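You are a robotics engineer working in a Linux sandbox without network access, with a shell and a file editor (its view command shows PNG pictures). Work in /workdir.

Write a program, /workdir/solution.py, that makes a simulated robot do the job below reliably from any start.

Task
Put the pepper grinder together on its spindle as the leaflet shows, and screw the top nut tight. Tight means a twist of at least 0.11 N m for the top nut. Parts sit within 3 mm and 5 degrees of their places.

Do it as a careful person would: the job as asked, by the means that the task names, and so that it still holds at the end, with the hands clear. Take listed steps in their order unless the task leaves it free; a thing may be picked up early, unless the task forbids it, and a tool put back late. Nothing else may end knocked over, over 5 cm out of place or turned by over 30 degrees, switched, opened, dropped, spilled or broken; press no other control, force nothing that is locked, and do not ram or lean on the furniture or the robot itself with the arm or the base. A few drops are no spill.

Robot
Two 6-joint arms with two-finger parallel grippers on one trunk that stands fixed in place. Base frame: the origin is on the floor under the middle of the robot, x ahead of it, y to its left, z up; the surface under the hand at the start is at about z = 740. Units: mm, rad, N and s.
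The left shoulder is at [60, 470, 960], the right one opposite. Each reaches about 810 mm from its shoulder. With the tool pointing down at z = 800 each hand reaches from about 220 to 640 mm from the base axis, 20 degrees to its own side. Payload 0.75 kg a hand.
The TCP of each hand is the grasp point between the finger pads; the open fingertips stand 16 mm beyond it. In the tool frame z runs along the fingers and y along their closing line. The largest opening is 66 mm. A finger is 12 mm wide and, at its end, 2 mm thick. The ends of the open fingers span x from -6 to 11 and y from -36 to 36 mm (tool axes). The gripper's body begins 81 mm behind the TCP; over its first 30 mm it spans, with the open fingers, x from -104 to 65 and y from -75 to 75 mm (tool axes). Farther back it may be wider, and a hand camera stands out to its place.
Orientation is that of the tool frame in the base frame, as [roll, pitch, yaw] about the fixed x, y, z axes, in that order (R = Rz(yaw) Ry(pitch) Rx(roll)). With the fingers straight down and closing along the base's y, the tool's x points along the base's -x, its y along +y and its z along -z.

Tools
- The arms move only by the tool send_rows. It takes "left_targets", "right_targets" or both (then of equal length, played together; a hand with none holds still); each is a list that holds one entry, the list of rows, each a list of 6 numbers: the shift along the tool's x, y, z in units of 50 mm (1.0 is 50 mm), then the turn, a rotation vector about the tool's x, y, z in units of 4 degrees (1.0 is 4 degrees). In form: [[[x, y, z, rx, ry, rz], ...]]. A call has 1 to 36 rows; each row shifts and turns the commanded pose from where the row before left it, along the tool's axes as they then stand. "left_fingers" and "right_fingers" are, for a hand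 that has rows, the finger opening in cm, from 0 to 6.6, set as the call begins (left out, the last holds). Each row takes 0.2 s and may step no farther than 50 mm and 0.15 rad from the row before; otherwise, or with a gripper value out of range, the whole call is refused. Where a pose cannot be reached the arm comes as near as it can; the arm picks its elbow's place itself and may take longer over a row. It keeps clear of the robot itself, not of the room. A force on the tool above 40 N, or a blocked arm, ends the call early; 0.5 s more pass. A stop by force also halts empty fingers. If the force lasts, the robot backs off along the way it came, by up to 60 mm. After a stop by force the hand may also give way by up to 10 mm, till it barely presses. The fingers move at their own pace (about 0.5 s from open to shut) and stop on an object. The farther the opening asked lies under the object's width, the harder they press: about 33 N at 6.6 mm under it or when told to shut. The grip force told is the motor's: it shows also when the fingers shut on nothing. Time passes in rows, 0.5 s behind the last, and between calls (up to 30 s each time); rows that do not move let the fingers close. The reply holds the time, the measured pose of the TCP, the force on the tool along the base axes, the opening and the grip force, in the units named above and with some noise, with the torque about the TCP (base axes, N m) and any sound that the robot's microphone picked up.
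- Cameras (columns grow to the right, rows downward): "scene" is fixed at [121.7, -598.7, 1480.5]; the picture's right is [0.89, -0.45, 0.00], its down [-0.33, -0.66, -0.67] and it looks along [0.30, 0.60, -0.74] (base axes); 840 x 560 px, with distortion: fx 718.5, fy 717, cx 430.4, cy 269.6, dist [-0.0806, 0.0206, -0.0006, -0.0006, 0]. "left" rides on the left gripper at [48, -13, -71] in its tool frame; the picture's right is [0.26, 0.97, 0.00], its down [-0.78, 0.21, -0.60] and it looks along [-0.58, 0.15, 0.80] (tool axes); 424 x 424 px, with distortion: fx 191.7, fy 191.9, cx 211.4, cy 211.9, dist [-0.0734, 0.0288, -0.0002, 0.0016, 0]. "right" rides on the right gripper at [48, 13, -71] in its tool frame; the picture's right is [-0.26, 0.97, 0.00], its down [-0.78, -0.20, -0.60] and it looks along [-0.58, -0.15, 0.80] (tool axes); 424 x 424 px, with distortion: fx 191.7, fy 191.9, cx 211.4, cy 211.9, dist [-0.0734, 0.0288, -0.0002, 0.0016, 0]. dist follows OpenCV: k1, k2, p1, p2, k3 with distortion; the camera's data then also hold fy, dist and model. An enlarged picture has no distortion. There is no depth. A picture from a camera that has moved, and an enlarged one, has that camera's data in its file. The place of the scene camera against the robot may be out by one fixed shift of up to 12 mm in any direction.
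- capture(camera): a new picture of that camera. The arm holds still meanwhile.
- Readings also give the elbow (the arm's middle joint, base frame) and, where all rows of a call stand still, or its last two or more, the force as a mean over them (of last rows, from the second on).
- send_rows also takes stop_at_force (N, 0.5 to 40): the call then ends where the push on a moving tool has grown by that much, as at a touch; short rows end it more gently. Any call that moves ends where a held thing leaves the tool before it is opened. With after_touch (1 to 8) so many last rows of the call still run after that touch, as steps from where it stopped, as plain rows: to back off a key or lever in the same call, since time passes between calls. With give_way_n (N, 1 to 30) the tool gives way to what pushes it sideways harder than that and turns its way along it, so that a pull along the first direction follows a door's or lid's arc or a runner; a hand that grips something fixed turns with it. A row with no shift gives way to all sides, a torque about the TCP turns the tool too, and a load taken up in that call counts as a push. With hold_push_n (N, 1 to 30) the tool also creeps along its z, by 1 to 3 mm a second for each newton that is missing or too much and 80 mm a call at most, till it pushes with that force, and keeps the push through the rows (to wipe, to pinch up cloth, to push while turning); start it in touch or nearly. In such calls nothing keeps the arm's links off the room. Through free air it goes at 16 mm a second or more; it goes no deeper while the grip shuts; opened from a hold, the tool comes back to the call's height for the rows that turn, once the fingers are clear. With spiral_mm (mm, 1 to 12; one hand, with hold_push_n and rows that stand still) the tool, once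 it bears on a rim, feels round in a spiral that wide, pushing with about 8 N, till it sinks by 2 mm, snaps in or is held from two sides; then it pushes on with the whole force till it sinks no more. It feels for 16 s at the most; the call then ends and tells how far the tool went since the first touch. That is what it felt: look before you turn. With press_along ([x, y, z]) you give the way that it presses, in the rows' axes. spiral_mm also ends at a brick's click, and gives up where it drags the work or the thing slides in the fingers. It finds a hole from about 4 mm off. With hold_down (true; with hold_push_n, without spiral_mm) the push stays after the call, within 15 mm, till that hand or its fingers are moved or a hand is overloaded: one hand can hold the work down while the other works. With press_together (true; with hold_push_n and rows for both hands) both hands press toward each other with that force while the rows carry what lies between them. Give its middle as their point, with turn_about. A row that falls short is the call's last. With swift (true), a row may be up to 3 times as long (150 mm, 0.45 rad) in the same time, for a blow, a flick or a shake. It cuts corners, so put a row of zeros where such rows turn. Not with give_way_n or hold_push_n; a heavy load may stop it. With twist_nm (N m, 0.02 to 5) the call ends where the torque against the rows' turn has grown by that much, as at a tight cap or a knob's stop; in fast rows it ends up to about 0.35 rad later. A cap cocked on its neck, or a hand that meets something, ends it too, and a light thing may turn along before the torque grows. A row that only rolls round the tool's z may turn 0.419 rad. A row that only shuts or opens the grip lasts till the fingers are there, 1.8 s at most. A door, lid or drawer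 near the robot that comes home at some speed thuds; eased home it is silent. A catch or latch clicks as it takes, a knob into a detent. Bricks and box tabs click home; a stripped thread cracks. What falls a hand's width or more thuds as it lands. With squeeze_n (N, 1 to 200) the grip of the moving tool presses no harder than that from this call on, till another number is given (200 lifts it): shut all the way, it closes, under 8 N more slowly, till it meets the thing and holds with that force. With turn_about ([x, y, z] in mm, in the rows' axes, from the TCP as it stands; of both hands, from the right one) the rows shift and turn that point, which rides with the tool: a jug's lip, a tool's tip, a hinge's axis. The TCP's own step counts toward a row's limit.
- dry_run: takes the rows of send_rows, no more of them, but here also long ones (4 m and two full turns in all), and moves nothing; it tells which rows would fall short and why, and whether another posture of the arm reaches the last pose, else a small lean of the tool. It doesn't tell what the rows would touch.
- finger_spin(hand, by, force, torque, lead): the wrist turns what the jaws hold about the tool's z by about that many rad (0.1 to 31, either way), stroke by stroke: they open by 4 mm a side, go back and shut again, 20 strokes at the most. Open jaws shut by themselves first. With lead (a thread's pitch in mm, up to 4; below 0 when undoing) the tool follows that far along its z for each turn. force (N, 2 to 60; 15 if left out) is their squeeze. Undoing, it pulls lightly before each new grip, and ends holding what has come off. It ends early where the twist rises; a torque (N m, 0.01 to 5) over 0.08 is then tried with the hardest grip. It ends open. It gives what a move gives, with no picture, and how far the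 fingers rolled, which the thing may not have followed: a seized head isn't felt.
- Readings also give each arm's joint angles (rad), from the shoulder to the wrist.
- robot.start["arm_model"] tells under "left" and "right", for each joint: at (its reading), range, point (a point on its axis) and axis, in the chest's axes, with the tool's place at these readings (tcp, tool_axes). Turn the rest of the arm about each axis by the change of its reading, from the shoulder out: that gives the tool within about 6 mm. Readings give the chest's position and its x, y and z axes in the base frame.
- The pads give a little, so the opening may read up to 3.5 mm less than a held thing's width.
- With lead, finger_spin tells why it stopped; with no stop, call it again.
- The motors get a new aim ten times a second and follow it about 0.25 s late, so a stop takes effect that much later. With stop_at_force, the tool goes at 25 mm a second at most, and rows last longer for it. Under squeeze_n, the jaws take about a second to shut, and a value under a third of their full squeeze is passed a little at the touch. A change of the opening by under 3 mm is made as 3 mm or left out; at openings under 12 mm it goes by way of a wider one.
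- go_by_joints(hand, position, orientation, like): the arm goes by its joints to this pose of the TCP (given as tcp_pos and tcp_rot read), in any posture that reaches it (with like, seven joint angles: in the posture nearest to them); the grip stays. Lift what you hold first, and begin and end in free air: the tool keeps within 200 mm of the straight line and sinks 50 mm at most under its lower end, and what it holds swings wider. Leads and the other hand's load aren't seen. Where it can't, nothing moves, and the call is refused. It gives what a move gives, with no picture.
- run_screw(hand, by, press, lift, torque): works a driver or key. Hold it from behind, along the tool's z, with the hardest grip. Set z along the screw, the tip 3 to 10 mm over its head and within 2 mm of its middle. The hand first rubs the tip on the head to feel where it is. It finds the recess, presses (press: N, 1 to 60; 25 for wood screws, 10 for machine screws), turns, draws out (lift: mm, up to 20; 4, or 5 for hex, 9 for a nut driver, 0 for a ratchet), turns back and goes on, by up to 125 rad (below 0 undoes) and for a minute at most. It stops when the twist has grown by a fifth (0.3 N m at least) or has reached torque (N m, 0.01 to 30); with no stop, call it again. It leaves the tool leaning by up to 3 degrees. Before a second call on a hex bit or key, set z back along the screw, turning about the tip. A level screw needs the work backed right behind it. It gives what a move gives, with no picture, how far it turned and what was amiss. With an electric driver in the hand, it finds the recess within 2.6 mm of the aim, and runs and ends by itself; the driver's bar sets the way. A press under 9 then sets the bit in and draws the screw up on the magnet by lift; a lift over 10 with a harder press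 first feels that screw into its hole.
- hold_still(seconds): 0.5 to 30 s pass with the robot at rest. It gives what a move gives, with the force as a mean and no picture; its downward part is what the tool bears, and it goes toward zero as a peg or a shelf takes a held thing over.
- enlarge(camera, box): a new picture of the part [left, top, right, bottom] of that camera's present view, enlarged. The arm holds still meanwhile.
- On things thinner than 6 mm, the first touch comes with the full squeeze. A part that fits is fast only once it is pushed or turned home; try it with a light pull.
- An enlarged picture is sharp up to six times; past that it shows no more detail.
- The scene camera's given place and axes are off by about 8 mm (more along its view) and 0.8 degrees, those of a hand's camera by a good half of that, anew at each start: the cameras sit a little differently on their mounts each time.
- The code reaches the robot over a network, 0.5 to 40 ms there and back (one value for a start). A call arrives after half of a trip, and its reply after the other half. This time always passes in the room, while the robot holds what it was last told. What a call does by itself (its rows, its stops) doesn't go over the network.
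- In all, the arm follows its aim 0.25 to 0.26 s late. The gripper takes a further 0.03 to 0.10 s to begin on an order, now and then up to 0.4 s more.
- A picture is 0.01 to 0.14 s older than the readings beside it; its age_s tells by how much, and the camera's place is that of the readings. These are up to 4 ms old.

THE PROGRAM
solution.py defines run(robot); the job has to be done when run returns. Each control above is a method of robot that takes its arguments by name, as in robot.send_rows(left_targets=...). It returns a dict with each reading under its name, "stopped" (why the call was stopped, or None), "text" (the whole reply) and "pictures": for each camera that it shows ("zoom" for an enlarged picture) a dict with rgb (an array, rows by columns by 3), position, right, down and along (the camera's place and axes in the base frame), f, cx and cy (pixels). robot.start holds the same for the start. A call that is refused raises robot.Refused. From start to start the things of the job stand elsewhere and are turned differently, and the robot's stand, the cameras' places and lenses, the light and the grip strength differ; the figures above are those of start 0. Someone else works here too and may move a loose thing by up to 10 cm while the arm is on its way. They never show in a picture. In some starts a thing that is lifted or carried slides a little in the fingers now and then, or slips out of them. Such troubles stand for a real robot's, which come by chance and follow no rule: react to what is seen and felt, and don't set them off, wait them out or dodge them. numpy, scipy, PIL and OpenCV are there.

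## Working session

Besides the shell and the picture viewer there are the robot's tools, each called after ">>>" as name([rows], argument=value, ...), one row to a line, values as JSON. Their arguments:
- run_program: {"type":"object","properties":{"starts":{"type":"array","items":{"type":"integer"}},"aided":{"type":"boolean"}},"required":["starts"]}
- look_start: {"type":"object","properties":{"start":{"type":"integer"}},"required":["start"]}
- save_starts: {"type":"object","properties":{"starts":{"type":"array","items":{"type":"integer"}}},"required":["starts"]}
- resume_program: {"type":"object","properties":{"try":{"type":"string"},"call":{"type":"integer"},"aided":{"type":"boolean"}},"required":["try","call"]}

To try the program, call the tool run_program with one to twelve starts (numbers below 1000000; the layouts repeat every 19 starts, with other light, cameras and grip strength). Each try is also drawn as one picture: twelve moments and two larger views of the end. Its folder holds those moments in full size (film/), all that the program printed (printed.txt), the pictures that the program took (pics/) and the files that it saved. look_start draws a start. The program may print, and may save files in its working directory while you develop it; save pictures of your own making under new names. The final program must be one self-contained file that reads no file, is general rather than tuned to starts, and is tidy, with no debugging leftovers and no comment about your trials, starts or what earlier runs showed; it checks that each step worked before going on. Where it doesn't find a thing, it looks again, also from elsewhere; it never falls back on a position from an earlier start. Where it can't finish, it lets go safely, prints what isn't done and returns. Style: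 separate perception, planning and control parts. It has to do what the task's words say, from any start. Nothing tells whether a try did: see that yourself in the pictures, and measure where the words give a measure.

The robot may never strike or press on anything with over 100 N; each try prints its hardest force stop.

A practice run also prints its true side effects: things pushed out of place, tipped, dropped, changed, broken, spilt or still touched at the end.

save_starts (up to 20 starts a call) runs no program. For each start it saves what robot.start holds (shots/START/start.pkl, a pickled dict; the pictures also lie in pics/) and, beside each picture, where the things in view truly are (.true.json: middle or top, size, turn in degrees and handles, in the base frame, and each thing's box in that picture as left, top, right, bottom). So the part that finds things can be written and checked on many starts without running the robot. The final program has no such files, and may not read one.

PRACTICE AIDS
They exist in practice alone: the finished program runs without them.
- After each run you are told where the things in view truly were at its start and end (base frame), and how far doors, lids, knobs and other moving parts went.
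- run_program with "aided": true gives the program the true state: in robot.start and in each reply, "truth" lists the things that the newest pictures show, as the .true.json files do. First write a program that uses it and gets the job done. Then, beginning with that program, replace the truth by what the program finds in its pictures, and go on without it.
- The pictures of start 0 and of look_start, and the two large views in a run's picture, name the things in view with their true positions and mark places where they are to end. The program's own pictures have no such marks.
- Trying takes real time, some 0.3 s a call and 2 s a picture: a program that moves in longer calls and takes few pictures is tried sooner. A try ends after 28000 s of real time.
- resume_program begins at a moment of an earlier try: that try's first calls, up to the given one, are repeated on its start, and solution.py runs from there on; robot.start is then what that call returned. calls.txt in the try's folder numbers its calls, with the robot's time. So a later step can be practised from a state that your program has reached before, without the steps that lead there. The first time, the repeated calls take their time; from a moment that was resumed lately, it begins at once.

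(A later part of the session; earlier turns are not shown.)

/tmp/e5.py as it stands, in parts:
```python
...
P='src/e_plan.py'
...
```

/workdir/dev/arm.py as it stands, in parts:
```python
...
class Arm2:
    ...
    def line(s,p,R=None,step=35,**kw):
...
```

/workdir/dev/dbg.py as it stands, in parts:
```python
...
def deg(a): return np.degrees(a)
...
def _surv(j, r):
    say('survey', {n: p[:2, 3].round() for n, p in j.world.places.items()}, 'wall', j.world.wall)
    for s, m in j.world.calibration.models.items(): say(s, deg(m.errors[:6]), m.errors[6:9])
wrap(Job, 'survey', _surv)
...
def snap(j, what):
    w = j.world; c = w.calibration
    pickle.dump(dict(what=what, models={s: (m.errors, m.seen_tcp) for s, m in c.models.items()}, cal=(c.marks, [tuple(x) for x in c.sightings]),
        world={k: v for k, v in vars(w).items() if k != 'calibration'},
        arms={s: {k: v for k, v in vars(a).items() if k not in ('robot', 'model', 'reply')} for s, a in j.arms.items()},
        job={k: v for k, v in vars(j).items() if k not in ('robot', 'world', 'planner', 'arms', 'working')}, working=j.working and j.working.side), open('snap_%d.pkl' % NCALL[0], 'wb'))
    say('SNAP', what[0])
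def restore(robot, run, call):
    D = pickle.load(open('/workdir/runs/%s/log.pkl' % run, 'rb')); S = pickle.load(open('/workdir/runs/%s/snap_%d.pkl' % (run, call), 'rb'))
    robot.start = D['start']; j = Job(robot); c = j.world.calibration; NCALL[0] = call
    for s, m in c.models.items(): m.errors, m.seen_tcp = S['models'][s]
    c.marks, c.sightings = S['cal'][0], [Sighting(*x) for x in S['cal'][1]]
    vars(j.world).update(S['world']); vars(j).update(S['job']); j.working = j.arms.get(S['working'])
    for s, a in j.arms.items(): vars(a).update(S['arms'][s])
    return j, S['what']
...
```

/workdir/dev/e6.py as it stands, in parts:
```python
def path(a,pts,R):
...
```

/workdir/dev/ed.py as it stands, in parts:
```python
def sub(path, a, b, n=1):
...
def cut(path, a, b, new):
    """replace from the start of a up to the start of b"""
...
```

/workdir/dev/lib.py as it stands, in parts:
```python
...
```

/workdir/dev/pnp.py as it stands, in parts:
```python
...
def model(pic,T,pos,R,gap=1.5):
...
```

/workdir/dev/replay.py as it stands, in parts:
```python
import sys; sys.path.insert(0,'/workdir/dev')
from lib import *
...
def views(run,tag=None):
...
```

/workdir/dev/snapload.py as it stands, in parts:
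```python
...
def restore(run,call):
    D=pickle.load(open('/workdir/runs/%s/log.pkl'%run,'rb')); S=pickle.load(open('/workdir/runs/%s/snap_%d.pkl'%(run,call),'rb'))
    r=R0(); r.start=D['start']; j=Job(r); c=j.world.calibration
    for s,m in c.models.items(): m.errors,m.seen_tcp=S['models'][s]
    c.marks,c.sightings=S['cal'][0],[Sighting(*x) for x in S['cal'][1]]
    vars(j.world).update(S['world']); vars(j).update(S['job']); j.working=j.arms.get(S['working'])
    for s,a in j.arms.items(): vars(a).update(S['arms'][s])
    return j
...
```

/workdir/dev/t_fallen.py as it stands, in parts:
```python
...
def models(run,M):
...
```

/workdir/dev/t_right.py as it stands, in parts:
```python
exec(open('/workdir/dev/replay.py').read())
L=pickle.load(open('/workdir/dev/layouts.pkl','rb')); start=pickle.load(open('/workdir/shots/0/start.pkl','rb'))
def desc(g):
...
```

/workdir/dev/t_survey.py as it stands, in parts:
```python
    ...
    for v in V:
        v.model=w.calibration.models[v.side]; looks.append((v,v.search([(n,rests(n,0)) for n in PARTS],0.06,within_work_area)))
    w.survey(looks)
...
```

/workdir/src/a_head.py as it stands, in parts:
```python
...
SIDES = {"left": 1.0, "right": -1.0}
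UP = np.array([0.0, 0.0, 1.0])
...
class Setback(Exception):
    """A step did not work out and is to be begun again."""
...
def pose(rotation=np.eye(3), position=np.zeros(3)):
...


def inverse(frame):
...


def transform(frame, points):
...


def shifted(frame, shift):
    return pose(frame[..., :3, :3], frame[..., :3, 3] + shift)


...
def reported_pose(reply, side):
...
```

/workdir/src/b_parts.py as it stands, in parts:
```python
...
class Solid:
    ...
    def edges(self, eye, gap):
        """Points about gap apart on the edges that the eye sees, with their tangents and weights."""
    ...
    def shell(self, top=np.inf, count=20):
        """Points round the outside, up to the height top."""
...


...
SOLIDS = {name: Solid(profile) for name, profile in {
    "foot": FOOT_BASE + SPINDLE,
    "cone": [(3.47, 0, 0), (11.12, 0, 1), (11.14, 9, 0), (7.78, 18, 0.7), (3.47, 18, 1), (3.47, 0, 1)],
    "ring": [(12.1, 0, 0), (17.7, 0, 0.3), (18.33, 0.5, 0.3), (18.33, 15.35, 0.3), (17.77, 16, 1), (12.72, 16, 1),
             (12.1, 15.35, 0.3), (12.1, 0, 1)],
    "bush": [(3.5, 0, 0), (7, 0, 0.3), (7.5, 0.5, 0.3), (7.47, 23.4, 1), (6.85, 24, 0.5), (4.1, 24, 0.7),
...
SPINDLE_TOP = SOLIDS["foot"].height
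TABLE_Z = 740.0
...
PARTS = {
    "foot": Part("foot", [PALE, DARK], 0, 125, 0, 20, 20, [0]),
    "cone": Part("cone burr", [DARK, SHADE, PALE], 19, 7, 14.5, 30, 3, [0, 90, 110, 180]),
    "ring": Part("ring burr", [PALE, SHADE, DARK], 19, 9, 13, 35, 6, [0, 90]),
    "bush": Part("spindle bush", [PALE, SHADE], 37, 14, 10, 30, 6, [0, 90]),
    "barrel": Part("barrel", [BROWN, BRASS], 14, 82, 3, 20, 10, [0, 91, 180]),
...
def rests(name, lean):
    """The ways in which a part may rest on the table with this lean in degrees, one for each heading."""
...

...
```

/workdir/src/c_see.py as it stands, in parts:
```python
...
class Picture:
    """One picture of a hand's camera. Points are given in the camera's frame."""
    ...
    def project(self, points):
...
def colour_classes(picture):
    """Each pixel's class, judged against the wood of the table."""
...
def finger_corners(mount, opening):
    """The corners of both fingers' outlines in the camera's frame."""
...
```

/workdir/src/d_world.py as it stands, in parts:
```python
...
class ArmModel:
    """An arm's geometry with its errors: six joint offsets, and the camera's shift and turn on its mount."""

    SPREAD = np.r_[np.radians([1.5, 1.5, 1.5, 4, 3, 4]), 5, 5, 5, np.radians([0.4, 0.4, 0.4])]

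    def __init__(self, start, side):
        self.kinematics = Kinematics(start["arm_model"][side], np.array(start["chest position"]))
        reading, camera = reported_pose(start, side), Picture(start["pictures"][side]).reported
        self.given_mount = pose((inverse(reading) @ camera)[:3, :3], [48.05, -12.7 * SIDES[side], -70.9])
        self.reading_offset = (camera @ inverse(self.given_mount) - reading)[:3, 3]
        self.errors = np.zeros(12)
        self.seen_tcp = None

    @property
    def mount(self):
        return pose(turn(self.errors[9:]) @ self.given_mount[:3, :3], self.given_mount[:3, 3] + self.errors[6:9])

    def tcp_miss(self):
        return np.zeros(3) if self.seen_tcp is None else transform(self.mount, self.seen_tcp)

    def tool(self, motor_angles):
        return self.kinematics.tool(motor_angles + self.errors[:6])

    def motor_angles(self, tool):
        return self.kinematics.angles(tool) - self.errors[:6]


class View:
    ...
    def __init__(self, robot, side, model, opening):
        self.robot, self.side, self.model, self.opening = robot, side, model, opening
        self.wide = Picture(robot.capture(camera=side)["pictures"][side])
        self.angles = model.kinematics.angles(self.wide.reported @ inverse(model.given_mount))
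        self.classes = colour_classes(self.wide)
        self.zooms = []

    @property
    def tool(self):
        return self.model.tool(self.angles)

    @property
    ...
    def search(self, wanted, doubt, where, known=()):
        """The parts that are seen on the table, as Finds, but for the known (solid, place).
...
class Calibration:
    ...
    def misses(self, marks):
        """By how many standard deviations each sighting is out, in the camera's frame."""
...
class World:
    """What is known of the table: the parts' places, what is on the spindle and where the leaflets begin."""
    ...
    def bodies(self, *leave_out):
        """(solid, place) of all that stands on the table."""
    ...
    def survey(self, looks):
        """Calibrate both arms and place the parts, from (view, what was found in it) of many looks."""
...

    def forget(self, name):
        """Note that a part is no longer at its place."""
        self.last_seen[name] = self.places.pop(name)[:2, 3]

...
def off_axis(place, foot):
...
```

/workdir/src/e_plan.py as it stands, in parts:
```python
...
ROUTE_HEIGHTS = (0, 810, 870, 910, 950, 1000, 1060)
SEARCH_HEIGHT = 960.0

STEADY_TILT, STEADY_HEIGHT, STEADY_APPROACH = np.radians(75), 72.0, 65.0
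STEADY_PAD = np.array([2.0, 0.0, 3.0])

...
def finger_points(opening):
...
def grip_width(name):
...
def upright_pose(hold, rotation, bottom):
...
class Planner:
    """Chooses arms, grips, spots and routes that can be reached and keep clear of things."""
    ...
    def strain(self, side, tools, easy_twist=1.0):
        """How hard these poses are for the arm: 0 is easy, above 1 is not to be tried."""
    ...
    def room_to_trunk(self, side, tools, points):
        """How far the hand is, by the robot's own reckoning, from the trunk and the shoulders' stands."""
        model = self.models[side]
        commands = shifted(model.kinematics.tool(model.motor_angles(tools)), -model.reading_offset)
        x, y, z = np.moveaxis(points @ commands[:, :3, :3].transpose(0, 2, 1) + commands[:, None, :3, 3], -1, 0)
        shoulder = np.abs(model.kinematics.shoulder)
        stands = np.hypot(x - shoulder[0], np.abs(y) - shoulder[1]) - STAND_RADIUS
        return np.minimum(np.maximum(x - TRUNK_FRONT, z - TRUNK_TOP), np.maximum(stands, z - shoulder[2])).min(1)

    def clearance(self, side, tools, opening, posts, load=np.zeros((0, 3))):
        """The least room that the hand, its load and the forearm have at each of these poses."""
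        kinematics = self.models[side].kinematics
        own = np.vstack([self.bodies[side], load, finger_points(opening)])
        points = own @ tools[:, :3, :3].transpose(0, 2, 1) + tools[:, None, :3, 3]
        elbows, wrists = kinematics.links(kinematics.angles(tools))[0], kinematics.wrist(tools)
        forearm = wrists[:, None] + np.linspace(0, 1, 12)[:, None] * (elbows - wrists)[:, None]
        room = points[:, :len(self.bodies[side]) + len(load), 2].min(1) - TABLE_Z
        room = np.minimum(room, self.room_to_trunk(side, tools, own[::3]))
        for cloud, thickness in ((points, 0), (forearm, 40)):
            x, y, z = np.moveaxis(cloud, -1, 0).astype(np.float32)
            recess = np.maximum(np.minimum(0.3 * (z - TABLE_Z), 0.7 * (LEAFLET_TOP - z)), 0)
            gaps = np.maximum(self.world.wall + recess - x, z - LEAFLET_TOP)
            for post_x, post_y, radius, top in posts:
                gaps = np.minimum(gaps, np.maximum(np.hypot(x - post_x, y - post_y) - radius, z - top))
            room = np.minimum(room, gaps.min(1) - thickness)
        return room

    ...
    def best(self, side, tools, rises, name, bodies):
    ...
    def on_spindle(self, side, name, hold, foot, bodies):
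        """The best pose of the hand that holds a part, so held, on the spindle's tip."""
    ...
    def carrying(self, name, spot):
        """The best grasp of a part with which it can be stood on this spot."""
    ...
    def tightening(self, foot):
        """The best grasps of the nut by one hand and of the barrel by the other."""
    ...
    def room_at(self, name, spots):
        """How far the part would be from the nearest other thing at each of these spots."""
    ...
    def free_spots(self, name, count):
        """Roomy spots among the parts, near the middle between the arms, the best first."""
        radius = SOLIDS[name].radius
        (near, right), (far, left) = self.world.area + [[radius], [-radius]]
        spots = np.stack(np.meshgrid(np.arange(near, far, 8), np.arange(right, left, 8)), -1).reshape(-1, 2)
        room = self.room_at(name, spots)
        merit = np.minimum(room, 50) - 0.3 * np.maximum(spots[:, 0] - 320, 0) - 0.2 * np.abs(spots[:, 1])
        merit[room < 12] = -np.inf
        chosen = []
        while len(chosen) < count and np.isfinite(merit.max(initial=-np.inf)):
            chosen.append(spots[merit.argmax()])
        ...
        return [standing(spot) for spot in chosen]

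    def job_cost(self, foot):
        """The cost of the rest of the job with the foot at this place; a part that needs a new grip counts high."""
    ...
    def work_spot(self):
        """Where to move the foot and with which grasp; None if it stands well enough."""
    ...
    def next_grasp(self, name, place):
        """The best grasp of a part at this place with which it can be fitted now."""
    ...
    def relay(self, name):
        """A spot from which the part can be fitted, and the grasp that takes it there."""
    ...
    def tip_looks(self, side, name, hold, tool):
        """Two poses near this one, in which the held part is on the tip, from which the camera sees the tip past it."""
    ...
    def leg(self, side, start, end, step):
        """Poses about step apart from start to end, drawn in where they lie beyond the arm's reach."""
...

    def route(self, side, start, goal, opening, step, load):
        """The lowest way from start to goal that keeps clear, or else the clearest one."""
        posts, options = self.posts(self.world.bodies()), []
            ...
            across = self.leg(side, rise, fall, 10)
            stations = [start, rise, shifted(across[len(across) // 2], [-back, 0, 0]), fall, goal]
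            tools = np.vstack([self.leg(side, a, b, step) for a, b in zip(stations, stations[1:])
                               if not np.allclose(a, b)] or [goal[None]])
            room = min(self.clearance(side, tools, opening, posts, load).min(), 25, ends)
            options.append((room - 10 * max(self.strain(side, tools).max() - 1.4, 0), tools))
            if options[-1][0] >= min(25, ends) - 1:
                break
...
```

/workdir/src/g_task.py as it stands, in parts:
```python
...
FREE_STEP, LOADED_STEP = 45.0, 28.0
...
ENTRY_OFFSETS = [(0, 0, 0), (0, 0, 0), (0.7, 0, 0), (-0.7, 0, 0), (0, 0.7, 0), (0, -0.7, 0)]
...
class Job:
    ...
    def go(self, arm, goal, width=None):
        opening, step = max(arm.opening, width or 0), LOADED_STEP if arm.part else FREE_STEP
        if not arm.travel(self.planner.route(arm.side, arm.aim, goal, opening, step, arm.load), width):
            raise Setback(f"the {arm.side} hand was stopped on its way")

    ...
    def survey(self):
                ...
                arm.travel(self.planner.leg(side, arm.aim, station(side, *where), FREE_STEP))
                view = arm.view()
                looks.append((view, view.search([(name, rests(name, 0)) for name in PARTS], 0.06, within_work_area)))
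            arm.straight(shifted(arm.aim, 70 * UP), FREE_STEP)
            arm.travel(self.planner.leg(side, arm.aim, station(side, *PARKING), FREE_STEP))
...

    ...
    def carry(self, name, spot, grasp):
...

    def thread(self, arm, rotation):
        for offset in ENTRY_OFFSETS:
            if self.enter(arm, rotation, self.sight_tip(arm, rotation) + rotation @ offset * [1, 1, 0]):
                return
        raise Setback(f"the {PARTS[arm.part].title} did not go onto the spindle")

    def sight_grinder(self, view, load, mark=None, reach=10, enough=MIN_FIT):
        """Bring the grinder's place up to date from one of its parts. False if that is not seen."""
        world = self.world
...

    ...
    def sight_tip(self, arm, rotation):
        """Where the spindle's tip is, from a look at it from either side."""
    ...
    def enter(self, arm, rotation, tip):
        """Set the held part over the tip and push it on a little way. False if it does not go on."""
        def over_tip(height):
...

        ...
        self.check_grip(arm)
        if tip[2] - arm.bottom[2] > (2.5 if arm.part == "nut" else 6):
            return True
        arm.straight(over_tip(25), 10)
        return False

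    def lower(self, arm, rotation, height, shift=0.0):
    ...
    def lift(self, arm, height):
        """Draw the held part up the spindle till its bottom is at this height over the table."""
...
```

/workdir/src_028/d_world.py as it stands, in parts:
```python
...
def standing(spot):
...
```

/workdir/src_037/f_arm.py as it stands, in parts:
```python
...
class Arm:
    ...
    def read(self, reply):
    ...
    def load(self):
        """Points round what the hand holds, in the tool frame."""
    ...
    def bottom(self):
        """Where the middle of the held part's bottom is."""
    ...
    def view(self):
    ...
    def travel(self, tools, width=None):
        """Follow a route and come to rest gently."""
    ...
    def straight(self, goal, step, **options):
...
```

```bash
cd /workdir; python3 - <<'E'
import sys; sys.path.insert(0,'dev')
from ed import sub, cut
cut('src/d_world.py','''        reading, camera = reported_pose(start, side), Picture''','''    @property
    def mount(self):''','''        self.errors = np.zeros(12)
        self.seen_tcp = None
        self.pairs = []
        self.relate(reported_pose(start, side), Picture(start["pictures"][side]).reported)

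    def relate(self, reading, camera):
        """Learn where the camera is said to sit, and the readings' small offset, from one more pair of these poses."""
        self.pairs.append((reading, camera))
        readings, cameras = np.swapaxes(self.pairs, 0, 1)
        design = np.vstack([np.c_[each[:3, :3], np.eye(3)] for each in readings] + [0.15 * np.eye(6)[3:]])
        shifts = np.linalg.lstsq(design, np.append((cameras - readings)[:, :3, 3], np.zeros(3)), rcond=None)[0]
        rotation = Rotation.from_matrix((inverse(readings) @ cameras)[:, :3, :3]).mean().as_matrix()
        self.given_mount, self.reading_offset = pose(rotation, shifts[:3]), shifts[3:]

''')
sub('src/d_world.py','''        self.angles = model.kinematics.angles(self.wide.reported @ inverse(model.given_mount))
        self.classes = colour_classes(self.wide)
        self.zooms = []
''','''        self.classes = colour_classes(self.wide)
        self.zooms = []

    @property
    def angles(self):
        return self.model.kinematics.angles(self.wide.reported @ inverse(self.model.given_mount))
''')
sub('src/g_task.py','''                view = arm.view()
                looks.append(''','''                view = arm.view()
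                arm.model.relate(reported_pose(arm.reply, side), view.wide.reported)
                looks.append(''')
# enter: always leave upward
cut('src/g_task.py','''    def thread(self, arm, rotation):''','''    def sight_grinder(''','''    def thread(self, arm, rotation):
        for offset in ENTRY_OFFSETS:
            if self.enter(arm, rotation, self.sight_tip(arm, rotation) + rotation @ offset * [1, 1, 0]):
                return
            self.lift(arm, SPINDLE_TOP + 25)
        raise Setback(f"the {PARTS[arm.part].title} did not go onto the spindle")

''')
sub('src/g_task.py','''        if tip[2] - arm.bottom[2] > (2.5 if arm.part == "nut" else 6):
            return True
        arm.straight(over_tip(25), 10)
        return False
''','''        return tip[2] - arm.bottom[2] > (2.5 if arm.part == "nut" else 6)
''')
sub('dev/dbg.py','(m.errors, m.seen_tcp) for s','(m.errors, m.seen_tcp, m.given_mount, m.reading_offset) for s')
sub('dev/dbg.py',"m.errors, m.seen_tcp = S['models'][s]","vars(m).update(zip(('errors', 'seen_tcp', 'given_mount', 'reading_offset'), S['models'][s]))")
sub('dev/dbg.py',"deg(m.errors[:6]), m.errors[6:9])","deg(m.errors[:6]), m.errors[6:9], m.given_mount[:3, 3], m.reading_offset)")
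sub('dev/snapload.py',"m.errors,m.seen_tcp=S['models'][s]","vars(m).update(zip(('errors', 'seen_tcp', 'given_mount', 'reading_offset'), S['models'][s]))")
sub('dev/t_survey.py',"v.model=w.calibration.models[v.side];","v.model=w.calibration.models[v.side]; v.model.relate(reported_pose(v.rec['r'],v.side),v.wide.reported);")
open('dev/t_survey.py','a').write("""    for s,m in w.calibration.models.items(): print('   ',s,np.degrees(m.errors[:6]),m.errors[6:9],m.given_mount[:3,3],m.reading_offset,'start-based',(m.pairs[0][1]@inverse(pose(m.given_mount[:3,:3],[48.05,-12.7*SIDES[s],-70.9]))-m.pairs[0][0])[:3,3])
""")
E
(python3 dev/t_survey.py 038_start15 038_start16 & python3 dev/t_survey.py 038_start17 038_start18; wait)
```

```text
038_start17 missing [] offset [-0.17  4.24] worst 3.4 {'foot': 6, 'cone': 6, 'ring': 10, 'bush': 6, 'barrel': 7, 'guide': 14, 'head': 5, 'collar': 6, 'nut': 11} wall 528
038_start15 missing [] offset [2.41 4.26] worst 2.5 {'foot': 11, 'cone': 6, 'ring': 10, 'bush': 6, 'barrel': 6, 'guide': 10, 'head': 8, 'collar': 7, 'nut': 8} wall 578
    left [ 0.1   0.17 -0.    1.85  0.79 -0.55] [-0.71  5.76  1.63] [ 48.03 -12.72 -70.82] [-0.81 -0.62  0.57] start-based [-0.92 -0.74  0.32]
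    right [ 0.44 -0.03  0.01  0.46 -1.83 -1.6 ] [-1.43  3.22  5.35] [ 48.11  12.73 -70.55] [ 0.48  0.7  -0.2 ] start-based [ 0.45  0.61 -0.65]
038_start18 missing [] offset [ 2.35 -0.19] worst 1.5 {'foot': 5, 'cone': 6, 'ring': 6, 'bush': 12, 'barrel': 9, 'guide': 12, 'head': 12, 'collar': 5, 'nut': 2} wall 520
    left [ 0.74 -0.04  0.24 -1.59 -0.83 -0.45] [-4.97  6.32  4.71] [ 48.05 -12.71 -70.71] [-0.13  0.92  0.63] start-based [-0.23  1.08  0.47]
    right [ 0.9  -0.15  0.17 -2.22 -1.64 -1.99] [0.1  6.08 0.87] [ 48.    12.67 -71.24] [ 0.28 -0.73 -0.85] start-based [-0.   -1.09 -0.52]
    left [ 0.98  0.2  -0.15 -1.43  0.51  2.67] [  9.14  -3.88 -16.95] [ 43.39 -11.48 -64.81] [-0.12  0.74  0.04] start-based [ 4.53  2.04 -6.28]
    right [-2.56 -1.15  0.7   9.87 -2.   -1.66] [-1.74 -2.71  1.28] [ 48.02  12.72 -70.73] [ 0.39 -0.61 -0.32] start-based [ 0.53 -0.75 -0.56]
038_start16 missing [] offset [1.14 4.73] worst 4.4 {'foot': 7, 'cone': 10, 'ring': 14, 'bush': 11, 'barrel': 10, 'guide': 9, 'head': 6, 'collar': 11, 'nut': 5} wall 525
    left [ 1.32 -0.41  1.1  -1.56 -0.4  -0.69] [ 5.09 -2.71  1.22] [ 48.06 -12.72 -71.14] [-0.97 -0.17  0.18] start-based [-0.88 -0.08  0.59]
    right [ 0.68  0.11 -0.49  0.36 -1.11 -1.31] [-2.73 -4.68 -0.12] [ 48.04  12.77 -71.07] [ 0.92  0.25 -0.6 ] start-based [ 0.95  0.14 -0.36]
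```

```bash
cd /workdir; cat > dev/t_tcp.py <<'E'
import sys; sys.path.insert(0,'/workdir/dev')
from replay import *
ims=[]
for run in sys.argv[1:]:
    D,M,V,T=views(run,'survey'); w=World(D['start']); looks=[]
    for v in V:
        v.model=w.calibration.models[v.side]; v.model.relate(reported_pose(v.rec['r'],v.side),v.wide.reported); looks.append((v,v.search([(n,rests(n,0)) for n in PARTS],0.06,within_work_area)))
    ft=find_tcp
    def find_tcp(p,m,o): print('mount from marks',m[:3,3]); return ft(p,m,o)
    w.survey(looks); find_tcp=ft
    c=w.calibration; mis=np.linalg.norm(c.misses(np.array(c.marks)),axis=1); sd=np.array([s.side for s in c.sightings])
    for s,m in c.models.items():
        own=[v for v in V if v.side==s]; im=cv2.resize(np.mean([v.wide.rgb for v in own],0).astype(np.uint8),None,fx=2,fy=2,interpolation=cv2.INTER_CUBIC)
        for f in finger_corners(m.mount,own[0].opening):
            for a,b in zip(f,f[1:]):
                for u,v in (own[0].wide.project(np.linspace(a,b,25))+.5)*2-.5: cv2.circle(im,(int(u),int(v)),1,(0,255,0),-1)
        ims.append(im); print(run,s,m.mount[:3,3],'median miss',np.median(mis[sd==s]),(sd==s).sum())
cv2.imwrite('/workdir/view/tcp.png',np.hstack(ims)[...,::-1])
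E
python3 dev/t_tcp.py 038_start15
```

```text
038_start15 left [ 52.53 -15.36 -81.76] median miss 0.524947157748534 41
038_start15 right [ 46.28  10.01 -69.44] median miss 1.4954731264646732 31
```

View /workdir/view/tcp.png

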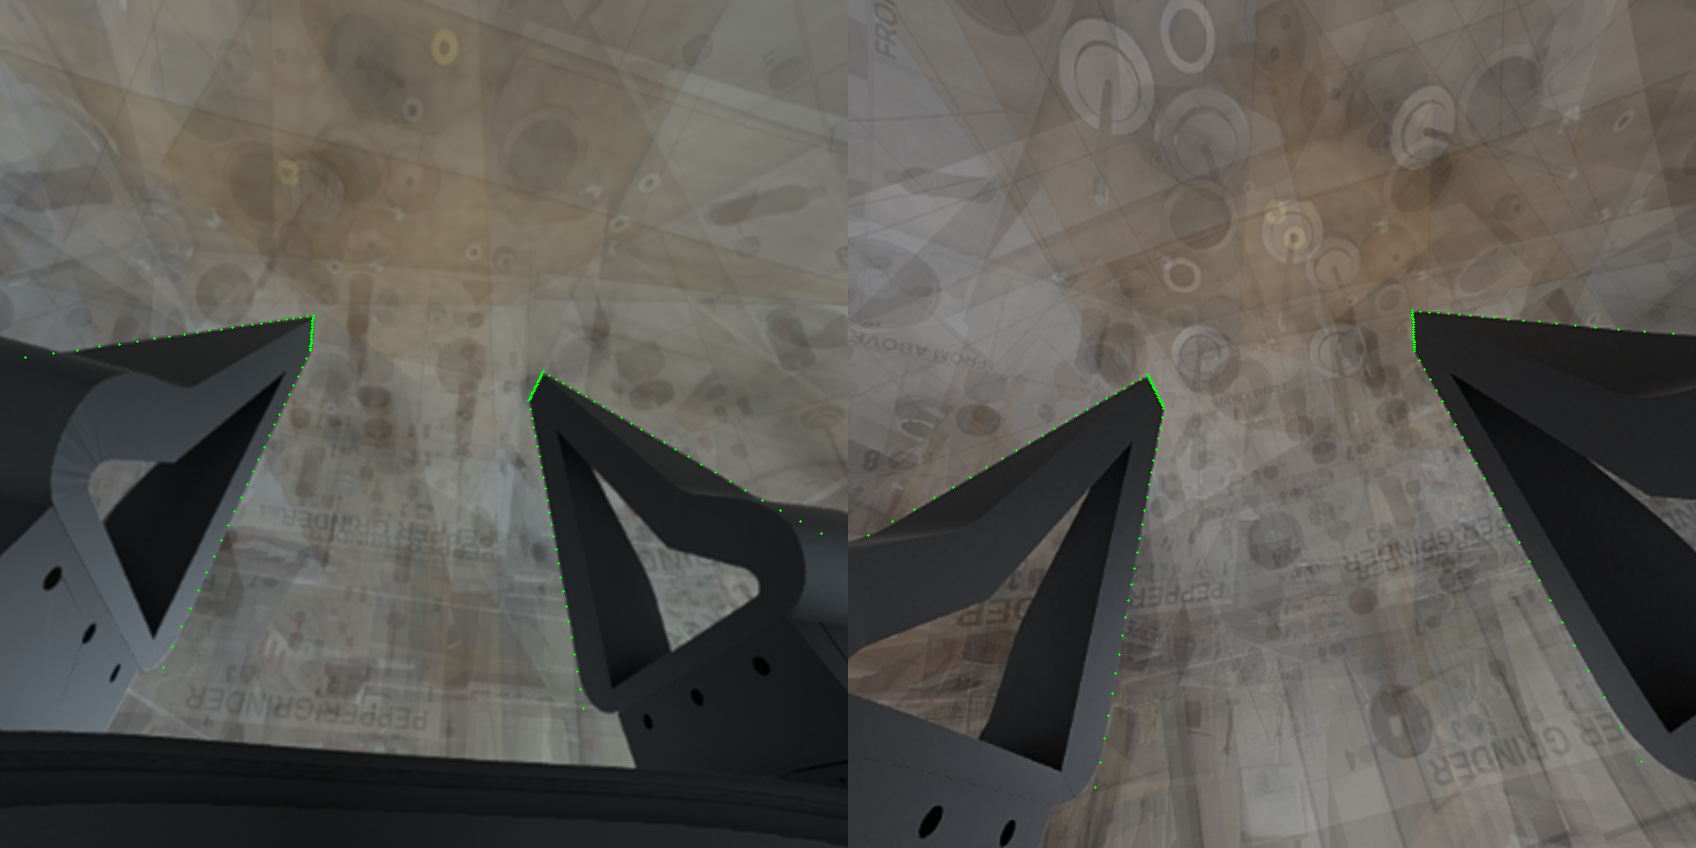

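```bash
cd /workdir; python3 - <<'E'
import sys; sys.path.insert(0,'dev')
from ed import sub, cut
sub('src/e_plan.py','''    def route(self, side, start, goal, opening, step, load):
''','''    def over_posts(self, tools, points, posts):
        """These poses, each raised as far as it and its neighbours must be for the points to pass over the posts."""
        x, y, z = np.moveaxis(placed(tools, points), -1, 0).astype(np.float32)
        lifts = np.maximum(TABLE_Z + MARGIN - z.min(1), 0)
        for post_x, post_y, radius, top in posts:
            over = (x - post_x) ** 2 + (y - post_y) ** 2 < (radius + MARGIN) ** 2
            lifts = np.maximum(lifts, (over * (top + MARGIN - z)).max(1))
        heights = np.pad(tools[:, 2, 3] + lifts, 1, "edge")
        heights = np.max([heights[:-2], heights[1:-1], heights[2:]], 0)
        return shifted(tools, (heights - tools[:, 2, 3])[:, None] * UP)

    def hazard(self, tools, load):
        """How bad it would be to lose the load on this way: the higher and the nearer to an edge, the worse."""
        shells = placed(tools, load)
        falls = np.maximum(shells[..., 2].min(1) - TABLE_Z - 30, 0)
        harms = 4 + falls * (0.2 + np.exp(-self.world.inset(shells.mean(1)) / ROLLING))
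        return (harms[1:] + harms[:-1]) @ np.linalg.norm(np.diff(tools[:, :3, 3], axis=0), axis=1)

    def carrying_route(self, side, start, goal, opening, step, load):
        """The clear way that keeps a load lowest and farthest from the table's edges."""
        posts, spots = self.posts(self.world.bodies()), self.world.grid(35)
        points = np.vstack([self.bodies[side], load, finger_points(opening)])[::3]
        ends = np.array([start, goal])
        detours = np.linalg.norm(spots[:, None] - ends[:, :2, 3], axis=2).sum(1) - off_axis(start, goal)
        rotation, ways = ends[ends[:, 2, 3].argmax(), :3, :3], []
        for spot in [*ends[:, :2, 3], *spots[detours < 140]]:
            before, after = (pose(rotation, [*spot, height]) for height in ends[:, 2, 3])
            halves = [np.vstack([a[None], self.leg(side, a, b, step)]) for a, b in ((start, before), (after, goal))]
            ways.append(np.vstack([start[None], *(self.over_posts(half, points, posts) for half in halves), goal[None]]))
        enough = min(self.clearance(side, ends, opening, posts, load).min(), MARGIN) - 5
        for way in sorted(ways, key=lambda way: self.hazard(way, load))[:12]:
            tools = self.through(side, way, step)
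            if self.strain(side, tools).max() < 1.2 and self.clearance(side, tools, opening, posts, load).min() > enough:
                return tools
        return self.route(side, start, goal, opening, step, load)

    def through(self, side, stations, step):
        """Poses about step apart from the first of these stations through the others."""
        legs = [self.leg(side, a, b, step) for a, b in zip(stations, stations[1:]) if not np.allclose(a, b, atol=0.02)]
        return np.vstack(legs) if legs else np.array(stations[-1:])

    def route(self, side, start, goal, opening, step, load):
''')
sub('src/e_plan.py','''            stations = [start, rise, shifted(across[len(across) // 2], [-back, 0, 0]), fall, goal]
            tools = np.vstack([self.leg(side, a, b, step) for a, b in zip(stations, stations[1:])
                               if not np.allclose(a, b)] or [goal[None]])
            room = min(self.clearance(side, tools, opening, posts, load).min(), 25, ends)
''','''            tools = self.through(side, [start, rise, shifted(across[len(across) // 2], [-back, 0, 0]), fall, goal], step)
            room = min(self.clearance(side, tools, opening, posts, load).min(), MARGIN, ends)
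''')
sub('src/e_plan.py','if options[-1][0] >= min(25, ends) - 1:','if options[-1][0] >= min(MARGIN, ends) - 1:')
sub('src/e_plan.py','SEARCH_HEIGHT = 960.0\n','SEARCH_HEIGHT = 960.0\nMARGIN = 25.0  # the room kept on the way, where the hand trails its command\nROLLING = 70.0  # about how far a part goes when it is dropped\n')
sub('src/e_plan.py','points = own @ tools[:, :3, :3].transpose(0, 2, 1) + tools[:, None, :3, 3]','points = placed(tools, own)')
sub('src/e_plan.py','np.moveaxis(points @ commands[:, :3, :3].transpose(0, 2, 1) + commands[:, None, :3, 3], -1, 0)','np.moveaxis(placed(commands, points), -1, 0)')
sub('src/a_head.py','''def shifted(frame, shift):''','''def placed(frames, points):
    """The points as each of these frames carries them."""
    return points @ frames[:, :3, :3].transpose(0, 2, 1) + frames[:, None, :3, 3]


def shifted(frame, shift):''')
sub('src/e_plan.py','''        radius = SOLIDS[name].radius
        (near, right), (far, left) = self.world.area + [[radius], [-radius]]
        spots = np.stack(np.meshgrid(np.arange(near, far, 8), np.arange(right, left, 8)), -1).reshape(-1, 2)
''','''        spots = self.world.grid(8, SOLIDS[name].radius)
''')
sub('src/d_world.py','''    def forget(self, name):''','''    def grid(self, gap, border=0.0):
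        """Spots this far apart all over the area in which the parts stood, but for a border."""
        (near, right), (far, left) = self.area + [[border], [-border]]
        return np.stack(np.meshgrid(np.arange(near, far, gap), np.arange(right, left, gap)), -1).reshape(-1, 2)

    def inset(self, points):
        """How far these points lie inside the stretch of table that is known to be free; it may end just beyond."""
        (near, right), (_, left) = self.area
        x, y = points[..., 0], points[..., 1]
        return np.min([x - near, self.wall - x, y - right, left - y], 0)

    def forget(self, name):''')
sub('src/g_task.py','''        opening, step = max(arm.opening, width or 0), LOADED_STEP if arm.part else FREE_STEP
        if not arm.travel(self.planner.route(arm.side, arm.aim, goal, opening, step, arm.load), width):
''','''        plan, step = (self.planner.carrying_route, LOADED_STEP) if arm.part else (self.planner.route, FREE_STEP)
        if not arm.travel(plan(arm.side, arm.aim, goal, max(arm.opening, width or 0), step, arm.load), width):
''')
E
cat > dev/t_carry.py <<'E'
exec(open('/workdir/dev/replay.py').read())
L=pickle.load(open('/workdir/dev/layouts.pkl','rb')); start=pickle.load(open('/workdir/shots/0/start.pkl','rb'))
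ims=[]; tot=[]
for s in map(int,sys.argv[1:]):
    T,wall=L[s]; W=World(start); W.places={n:standing(p) for n,p in T.items()}; W.wall=wall-4
    c=np.vstack([transform(p,so.shell()) for so,p in W.bodies()])[:,:2]; W.area=np.array([c.min(0),c.max(0)]); P=Planner(W)
    mv=P.work_spot()
    if mv: W.places['foot']=mv[0]
    im=np.full((420,800,3),255,np.uint8); px=lambda p:(int(450-p[1]),int(640-p[0]))
    cv2.rectangle(im,px(W.area[0]),px([W.wall,W.area[1,1]]),(180,180,180))
    for x,y,r,t in P.posts(W.bodies()): cv2.circle(im,px((x,y)),int(r),(0,0,0),1+(t>800))
    out=[f'{s} foot {W.places["foot"][:2,3].round()} inset {W.inset(W.places["foot"][:3,3]):.0f}']
    for n in list(PARTS)[1:]:
        if n not in W.places: continue
        g=P.next_grasp(n,W.places[n])
        if np.isinf(g.cost): sp,g=P.relay(n); W.places[n]=sp; g=P.next_grasp(n,sp)
        hold=inverse(g.tool)@W.places.pop(n); load=transform(hold,SOLIDS[n].shell()); f=W.places['foot']
        o=P.on_spindle(g.side,n,hold,f,W.bodies('foot',*W.stack))
        goal=P.tip_looks(g.side,n,hold,upright_pose(hold,o.tool[:3,:3],f[:3,3]+SPINDLE_TOP*UP))[0]; st=shifted(g.tool,40*UP)
        old=P.route(g.side,st,goal,grip_width(n),28,load); t0=time.time(); new=P.carrying_route(g.side,st,goal,grip_width(n),28,load); t=time.time()-t0
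        h=[P.hazard(np.vstack([st[None],w]),load)/1000 for w in (old,new)]; tot.append(h)
        out.append('%s %.0f>%.0f rows %d>%d room %.0f %.1fs;'%(n,*h,len(old),len(new),P.clearance(g.side,new,grip_width(n),P.posts(W.bodies()),load).min(),t))
        b=np.vstack([st[None],new])@hold
        for p,q in zip(b[:-1,:3,3],b[1:,:3,3]):
            k=np.clip((q[2]-780)/150,0,1); cv2.line(im,px(p),px(q),(int(255*(1-k)),0,int(255*k)),1,cv2.LINE_AA); cv2.circle(im,px(q),2,(int(255*(1-k)),0,int(255*k)),-1)
        W.stack.append(n)
    print(*out,flush=True); cv2.putText(im,str(s),(5,25),0,.8,(0,0,0),2); ims.append(im)
print(np.mean(tot,0))
ims+=[0*im]*(len(ims)%2)
cv2.imwrite('/workdir/view/carry.png',np.vstack([np.hstack(ims[i:i+2]) for i in range(0,len(ims),2)]))
E
python3 dev/t_carry.py 16 15 2 8 17 1
```

```text
16 foot [291.  89.] inset 29 cone 56>41 rows 15>17 room 22 0.1s; ring 47>38 rows 20>18 room 22 0.1s; bush 40>36 rows 12>13 room 22 0.1s; barrel 82>38 rows 18>18 room 20 0.1s; guide 42>25 rows 17>22 room 22 0.1s; head 51>30 rows 11>15 room 22 0.0s; collar 63>40 rows 17>19 room 22 0.1s; nut 33>31 rows 9>12 room 11 0.0s;
15 foot [ 370. -146.] inset 58 cone 31>34 rows 13>22 room 23 0.1s; ring 59>47 rows 21>17 room 22 0.1s; bush 49>35 rows 18>24 room 25 0.1s; barrel 74>34 rows 18>15 room 22 0.1s; guide 42>36 rows 20>22 room 15 0.1s; head 57>29 rows 14>16 room 22 0.1s; collar 32>30 rows 12>14 room 22 0.1s; nut 48>43 rows 11>22 room 13 0.1s;
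2 foot [340. 161.] inset 29 cone 54>38 rows 15>15 room 22 0.1s; ring 33>25 rows 15>22 room 22 0.1s; bush 41>36 rows 13>11 room 22 0.1s; barrel 129>36 rows 21>22 room 22 0.1s; guide 36>27 rows 14>23 room 22 0.1s; head 55>35 rows 17>19 room 20 0.1s; collar 24>22 rows 11>15 room 24 0.1s; nut 20>20 rows 15>18 room 4 0.1s;
8 foot [381.  62.] inset 29 cone 21>27 rows 10>12 room 4 0.1s; ring 42>24 rows 11>12 room 22 0.0s; bush 81>37 rows 20>23 room 22 0.1s; barrel 72>36 rows 15>13 room 22 0.1s; guide 87>38 rows 19>15 room 22 0.1s; head 72>38 rows 15>16 room 17 0.1s; collar 104>43 rows 20>22 room 22 0.1s; nut 62>41 rows 12>15 room 22 0.0s;
17 foot [300. -32.] inset 45 cone 67>38 rows 14>16 room 22 0.1s; ring 13>16 rows 8>9 room 22 0.0s; bush 50>41 rows 18>28 room 25 0.1s; barrel 121>41 rows 23>22 room 22 0.1s; guide 17>18 rows 8>11 room 22 0.1s; head 148>42 rows 23>28 room 22 0.2s; collar 57>35 rows 17>18 room 22 0.1s; nut 29>27 rows 9>11 room 23 0.1s;
1 foot [280. -48.] inset 29 cone 57>38 rows 16>15 room 22 0.1s; ring 40>25 rows 24>26 room 22 0.1s; bush 81>40 rows 15>14 room 22 0.0s; barrel 112>45 rows 20>19 room 22 0.1s; guide 32>25 rows 14>21 room 22 0.1s; head 84>29 rows 23>24 room 22 0.1s; collar 72>40 rows 18>20 room 20 0.1s; nut 17>19 rows 8>10 room 15 0.0s;
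[57.01 33.55]
```

View /workdir/view/carry.png

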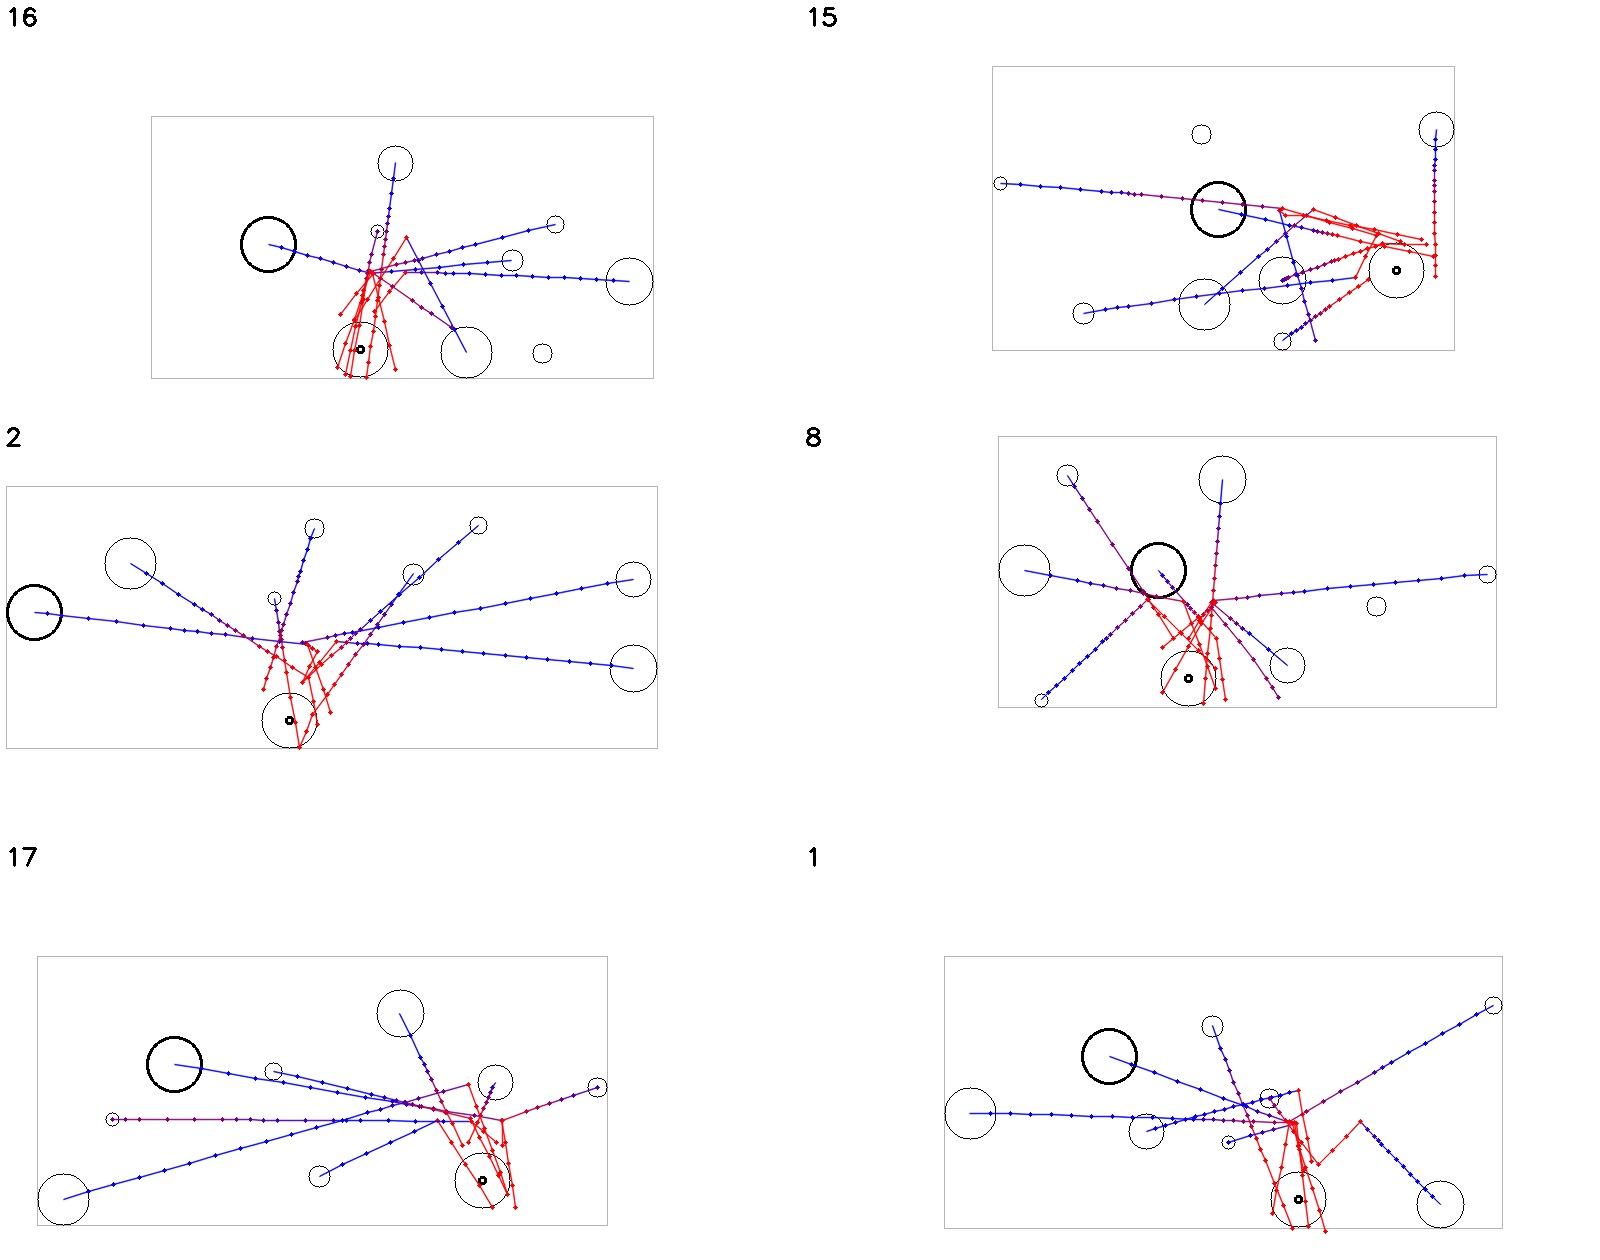

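```bash
cd /workdir; cat > dev/t_spot.py <<'E'
exec(open('/workdir/dev/replay.py').read())
L=pickle.load(open('/workdir/dev/layouts.pkl','rb')); start=pickle.load(open('/workdir/shots/0/start.pkl','rb'))
for s in map(int,sys.argv[1:]):
    T,wall=L[s]; W=World(start); W.places={n:standing(p) for n,p in T.items()}; W.wall=wall-4
    c=np.vstack([transform(p,so.shell()) for so,p in W.bodies()])[:,:2]; W.area=np.array([c.min(0),c.max(0)]); P=Planner(W)
    spots=W.grid(8,29); room=P.room_at('foot',spots); ins=W.inset(spots)
    out=[]
    for lo,hi in ((0,45),(45,65),(65,85),(85,105),(105,200)):
        m=np.minimum(room,40)-0.15*np.abs(spots[:,1])-1e3*((ins<lo)|(ins>=hi)|(room<12)|(spots[:,0]>W.area[0,0]+150)); best=[]
        for k in range(2):
            i=m.argmax()
            if m[i]<-500: break
            sp=standing(spots[i]); best.append((P.job_cost(sp)+P.carrying('foot',sp).cost,sum(g.cost for g in P.tightening(sp)),spots[i],room[i])); m[np.linalg.norm(spots-spots[i],axis=1)<50]=-1e3
        if best: b=min(best,key=lambda b:b[0]); out.append('%d: %.1f (T%.1f) %d,%d r%d |'%(lo,b[0],b[1],*b[2],b[3]))
    print(s,'near %.0f wall %.0f'%(W.area[0,0],W.wall),*out,flush=True)
E
(python3 dev/t_spot.py 0 1 2 3 4 5 6 7 8 9 > /tmp/a & python3 dev/t_spot.py 10 11 12 13 14 15 16 17 18 > /tmp/b; wait); cat /tmp/a /tmp/b
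```

```text
0 near 327 wall 574 0: 15.5 (T0.2) 355,-116 r41 | 45: 18.7 (T0.2) 371,-108 r32 | 65: 10.1 (T0.9) 403,35 r14 | 85: 26.3 (T8.9) 419,35 r24 | 105: 18.4 (T0.8) 435,-68 r14 |
1 near 252 wall 524 0: 0.8 (T0.0) 280,-31 r42 | 45: 0.9 (T0.0) 296,-47 r44 | 65: 1.3 (T0.0) 320,-71 r41 | 85: 2.0 (T0.1) 336,-87 r43 | 105: 3.0 (T0.1) 360,-95 r40 |
2 near 311 wall 574 0: 3.7 (T0.0) 340,53 r106 | 45: 4.1 (T0.2) 372,45 r74 | 65: 4.2 (T0.2) 380,53 r67 | 85: 8.7 (T0.6) 412,-50 r74 | 105: 147.7 (T17.8) 452,-50 r47 |
3 near 305 wall 574 0: 7.6 (T0.0) 333,39 r20 | 45: 11.5 (T0.2) 397,95 r15 | 65: 4.2 (T0.1) 381,-56 r14 | 85: 2.7 (T0.3) 405,-64 r29 | 105: 3.4 (T0.6) 429,-72 r43 |
4 near 302 wall 574 0: 1.4 (T0.0) 330,43 r31 | 45: 7.6 (T0.3) 346,-124 r71 | 65: 7.6 (T0.1) 370,-84 r44 | 85: 7.9 (T0.2) 386,-84 r42 | 105: 8.2 (T0.3) 410,-84 r45 |
5 near 296 wall 574 0: 1.3 (T0.1) 324,-18 r27 | 45: 1.5 (T0.2) 340,-18 r13 | 65: 12.5 (T0.1) 364,85 r17 | 85: 16.1 (T0.2) 388,93 r14 | 105: 41.6 (T15.3) 444,-162 r38 |
6 near 289 wall 574 0: 6.0 (T0.0) 317,54 r54 | 45: 6.0 (T0.0) 333,54 r41 | 65: 6.5 (T0.1) 357,62 r32 | 85: 7.8 (T0.1) 373,-73 r42 | 105: 8.8 (T0.2) 397,-73 r40 |
7 near 284 wall 524 0: 1.3 (T0.0) 313,55 r35 | 45: 1.2 (T0.0) 329,55 r22 | 65: 2.9 (T0.7) 353,0 r51 | 85: 16.2 (T7.2) 369,0 r52 | 105: 10.8 (T1.4) 409,-48 r41 |
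8 near 352 wall 624 0: 7.7 (T0.2) 381,54 r44 | 45: 8.4 (T0.4) 397,54 r43 | 65: 24.9 (T8.3) 421,38 r31 | 85: 24.9 (T9.0) 453,-65 r18 | 105: 201.3 (T42.1) 501,-57 r43 |
9 near 366 wall 624 0: 4.4 (T0.6) 394,-37 r27 | 45: 9.7 (T0.7) 410,-149 r41 | 65: 25.9 (T8.6) 434,-157 r42 | 85: 38.5 (T14.8) 450,-157 r43 | 105: 51.0 (T21.3) 474,-157 r46 |
10 near 313 wall 574 0: 2.6 (T0.5) 341,-3 r34 | 45: 3.0 (T0.5) 357,-11 r25 | 65: 2.0 (T0.4) 389,-43 r29 | 85: 2.4 (T0.5) 397,-43 r34 | 105: 11.6 (T0.5) 429,108 r41 |
11 near 313 wall 574 0: 2.2 (T0.5) 341,-2 r76 | 45: 3.6 (T1.1) 357,-2 r63 | 65: 3.0 (T0.3) 389,53 r31 | 85: 3.3 (T0.3) 397,61 r29 | 105: 142.8 (T18.4) 421,21 r42 |
12 near 253 wall 474 0: 6.8 (T0.1) 281,113 r45 | 45: 6.9 (T0.1) 297,113 r42 | 65: 7.1 (T0.2) 321,113 r44 | 85: 3.1 (T0.6) 345,-94 r39 | 105: 4.2 (T0.9) 361,-102 r36 |
13 near 317 wall 574 0: 0.8 (T0.0) 354,-58 r24 | 45: 1.6 (T0.2) 378,-50 r37 | 65: 2.0 (T0.3) 394,-58 r36 | 85: 2.6 (T0.4) 402,-58 r41 | 105: 170.8 (T32.4) 426,-2 r39 |
14 near 261 wall 524 0: 7.2 (T0.1) 289,-110 r35 | 45: 7.2 (T0.1) 321,-102 r36 | 65: 1.5 (T0.0) 337,33 r27 | 85: 1.6 (T0.3) 361,25 r40 | 105: 1.7 (T0.4) 369,25 r41 |
15 near 289 wall 574 0: 6.4 (T0.2) 318,-119 r43 | 45: 6.9 (T0.2) 334,-127 r45 | 65: 7.2 (T0.3) 358,-127 r42 | 85: 8.6 (T0.4) 422,-103 r41 | 105: 9.6 (T0.7) 438,-87 r42 |
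16 near 262 wall 524 0: 6.0 (T0.1) 291,81 r42 | 45: 6.9 (T0.1) 323,73 r41 | 65: 7.2 (T0.1) 331,73 r41 | 85: 8.5 (T0.1) 347,105 r33 | 105: 10.2 (T0.2) 371,113 r16 |
17 near 255 wall 524 0: 0.6 (T0.0) 284,-56 r67 | 45: 0.9 (T0.1) 300,0 r60 | 65: 1.5 (T0.3) 324,0 r39 | 85: 1.9 (T0.1) 340,23 r42 | 105: 6.3 (T0.1) 364,39 r43 |
18 near 259 wall 524 0: 1.6 (T0.0) 287,-73 r39 | 45: 1.7 (T0.0) 319,-73 r39 | 65: 1.7 (T0.1) 327,-73 r41 | 85: 1.5 (T0.0) 343,-65 r40 | 105: 1.7 (T0.2) 367,-41 r33 |
```

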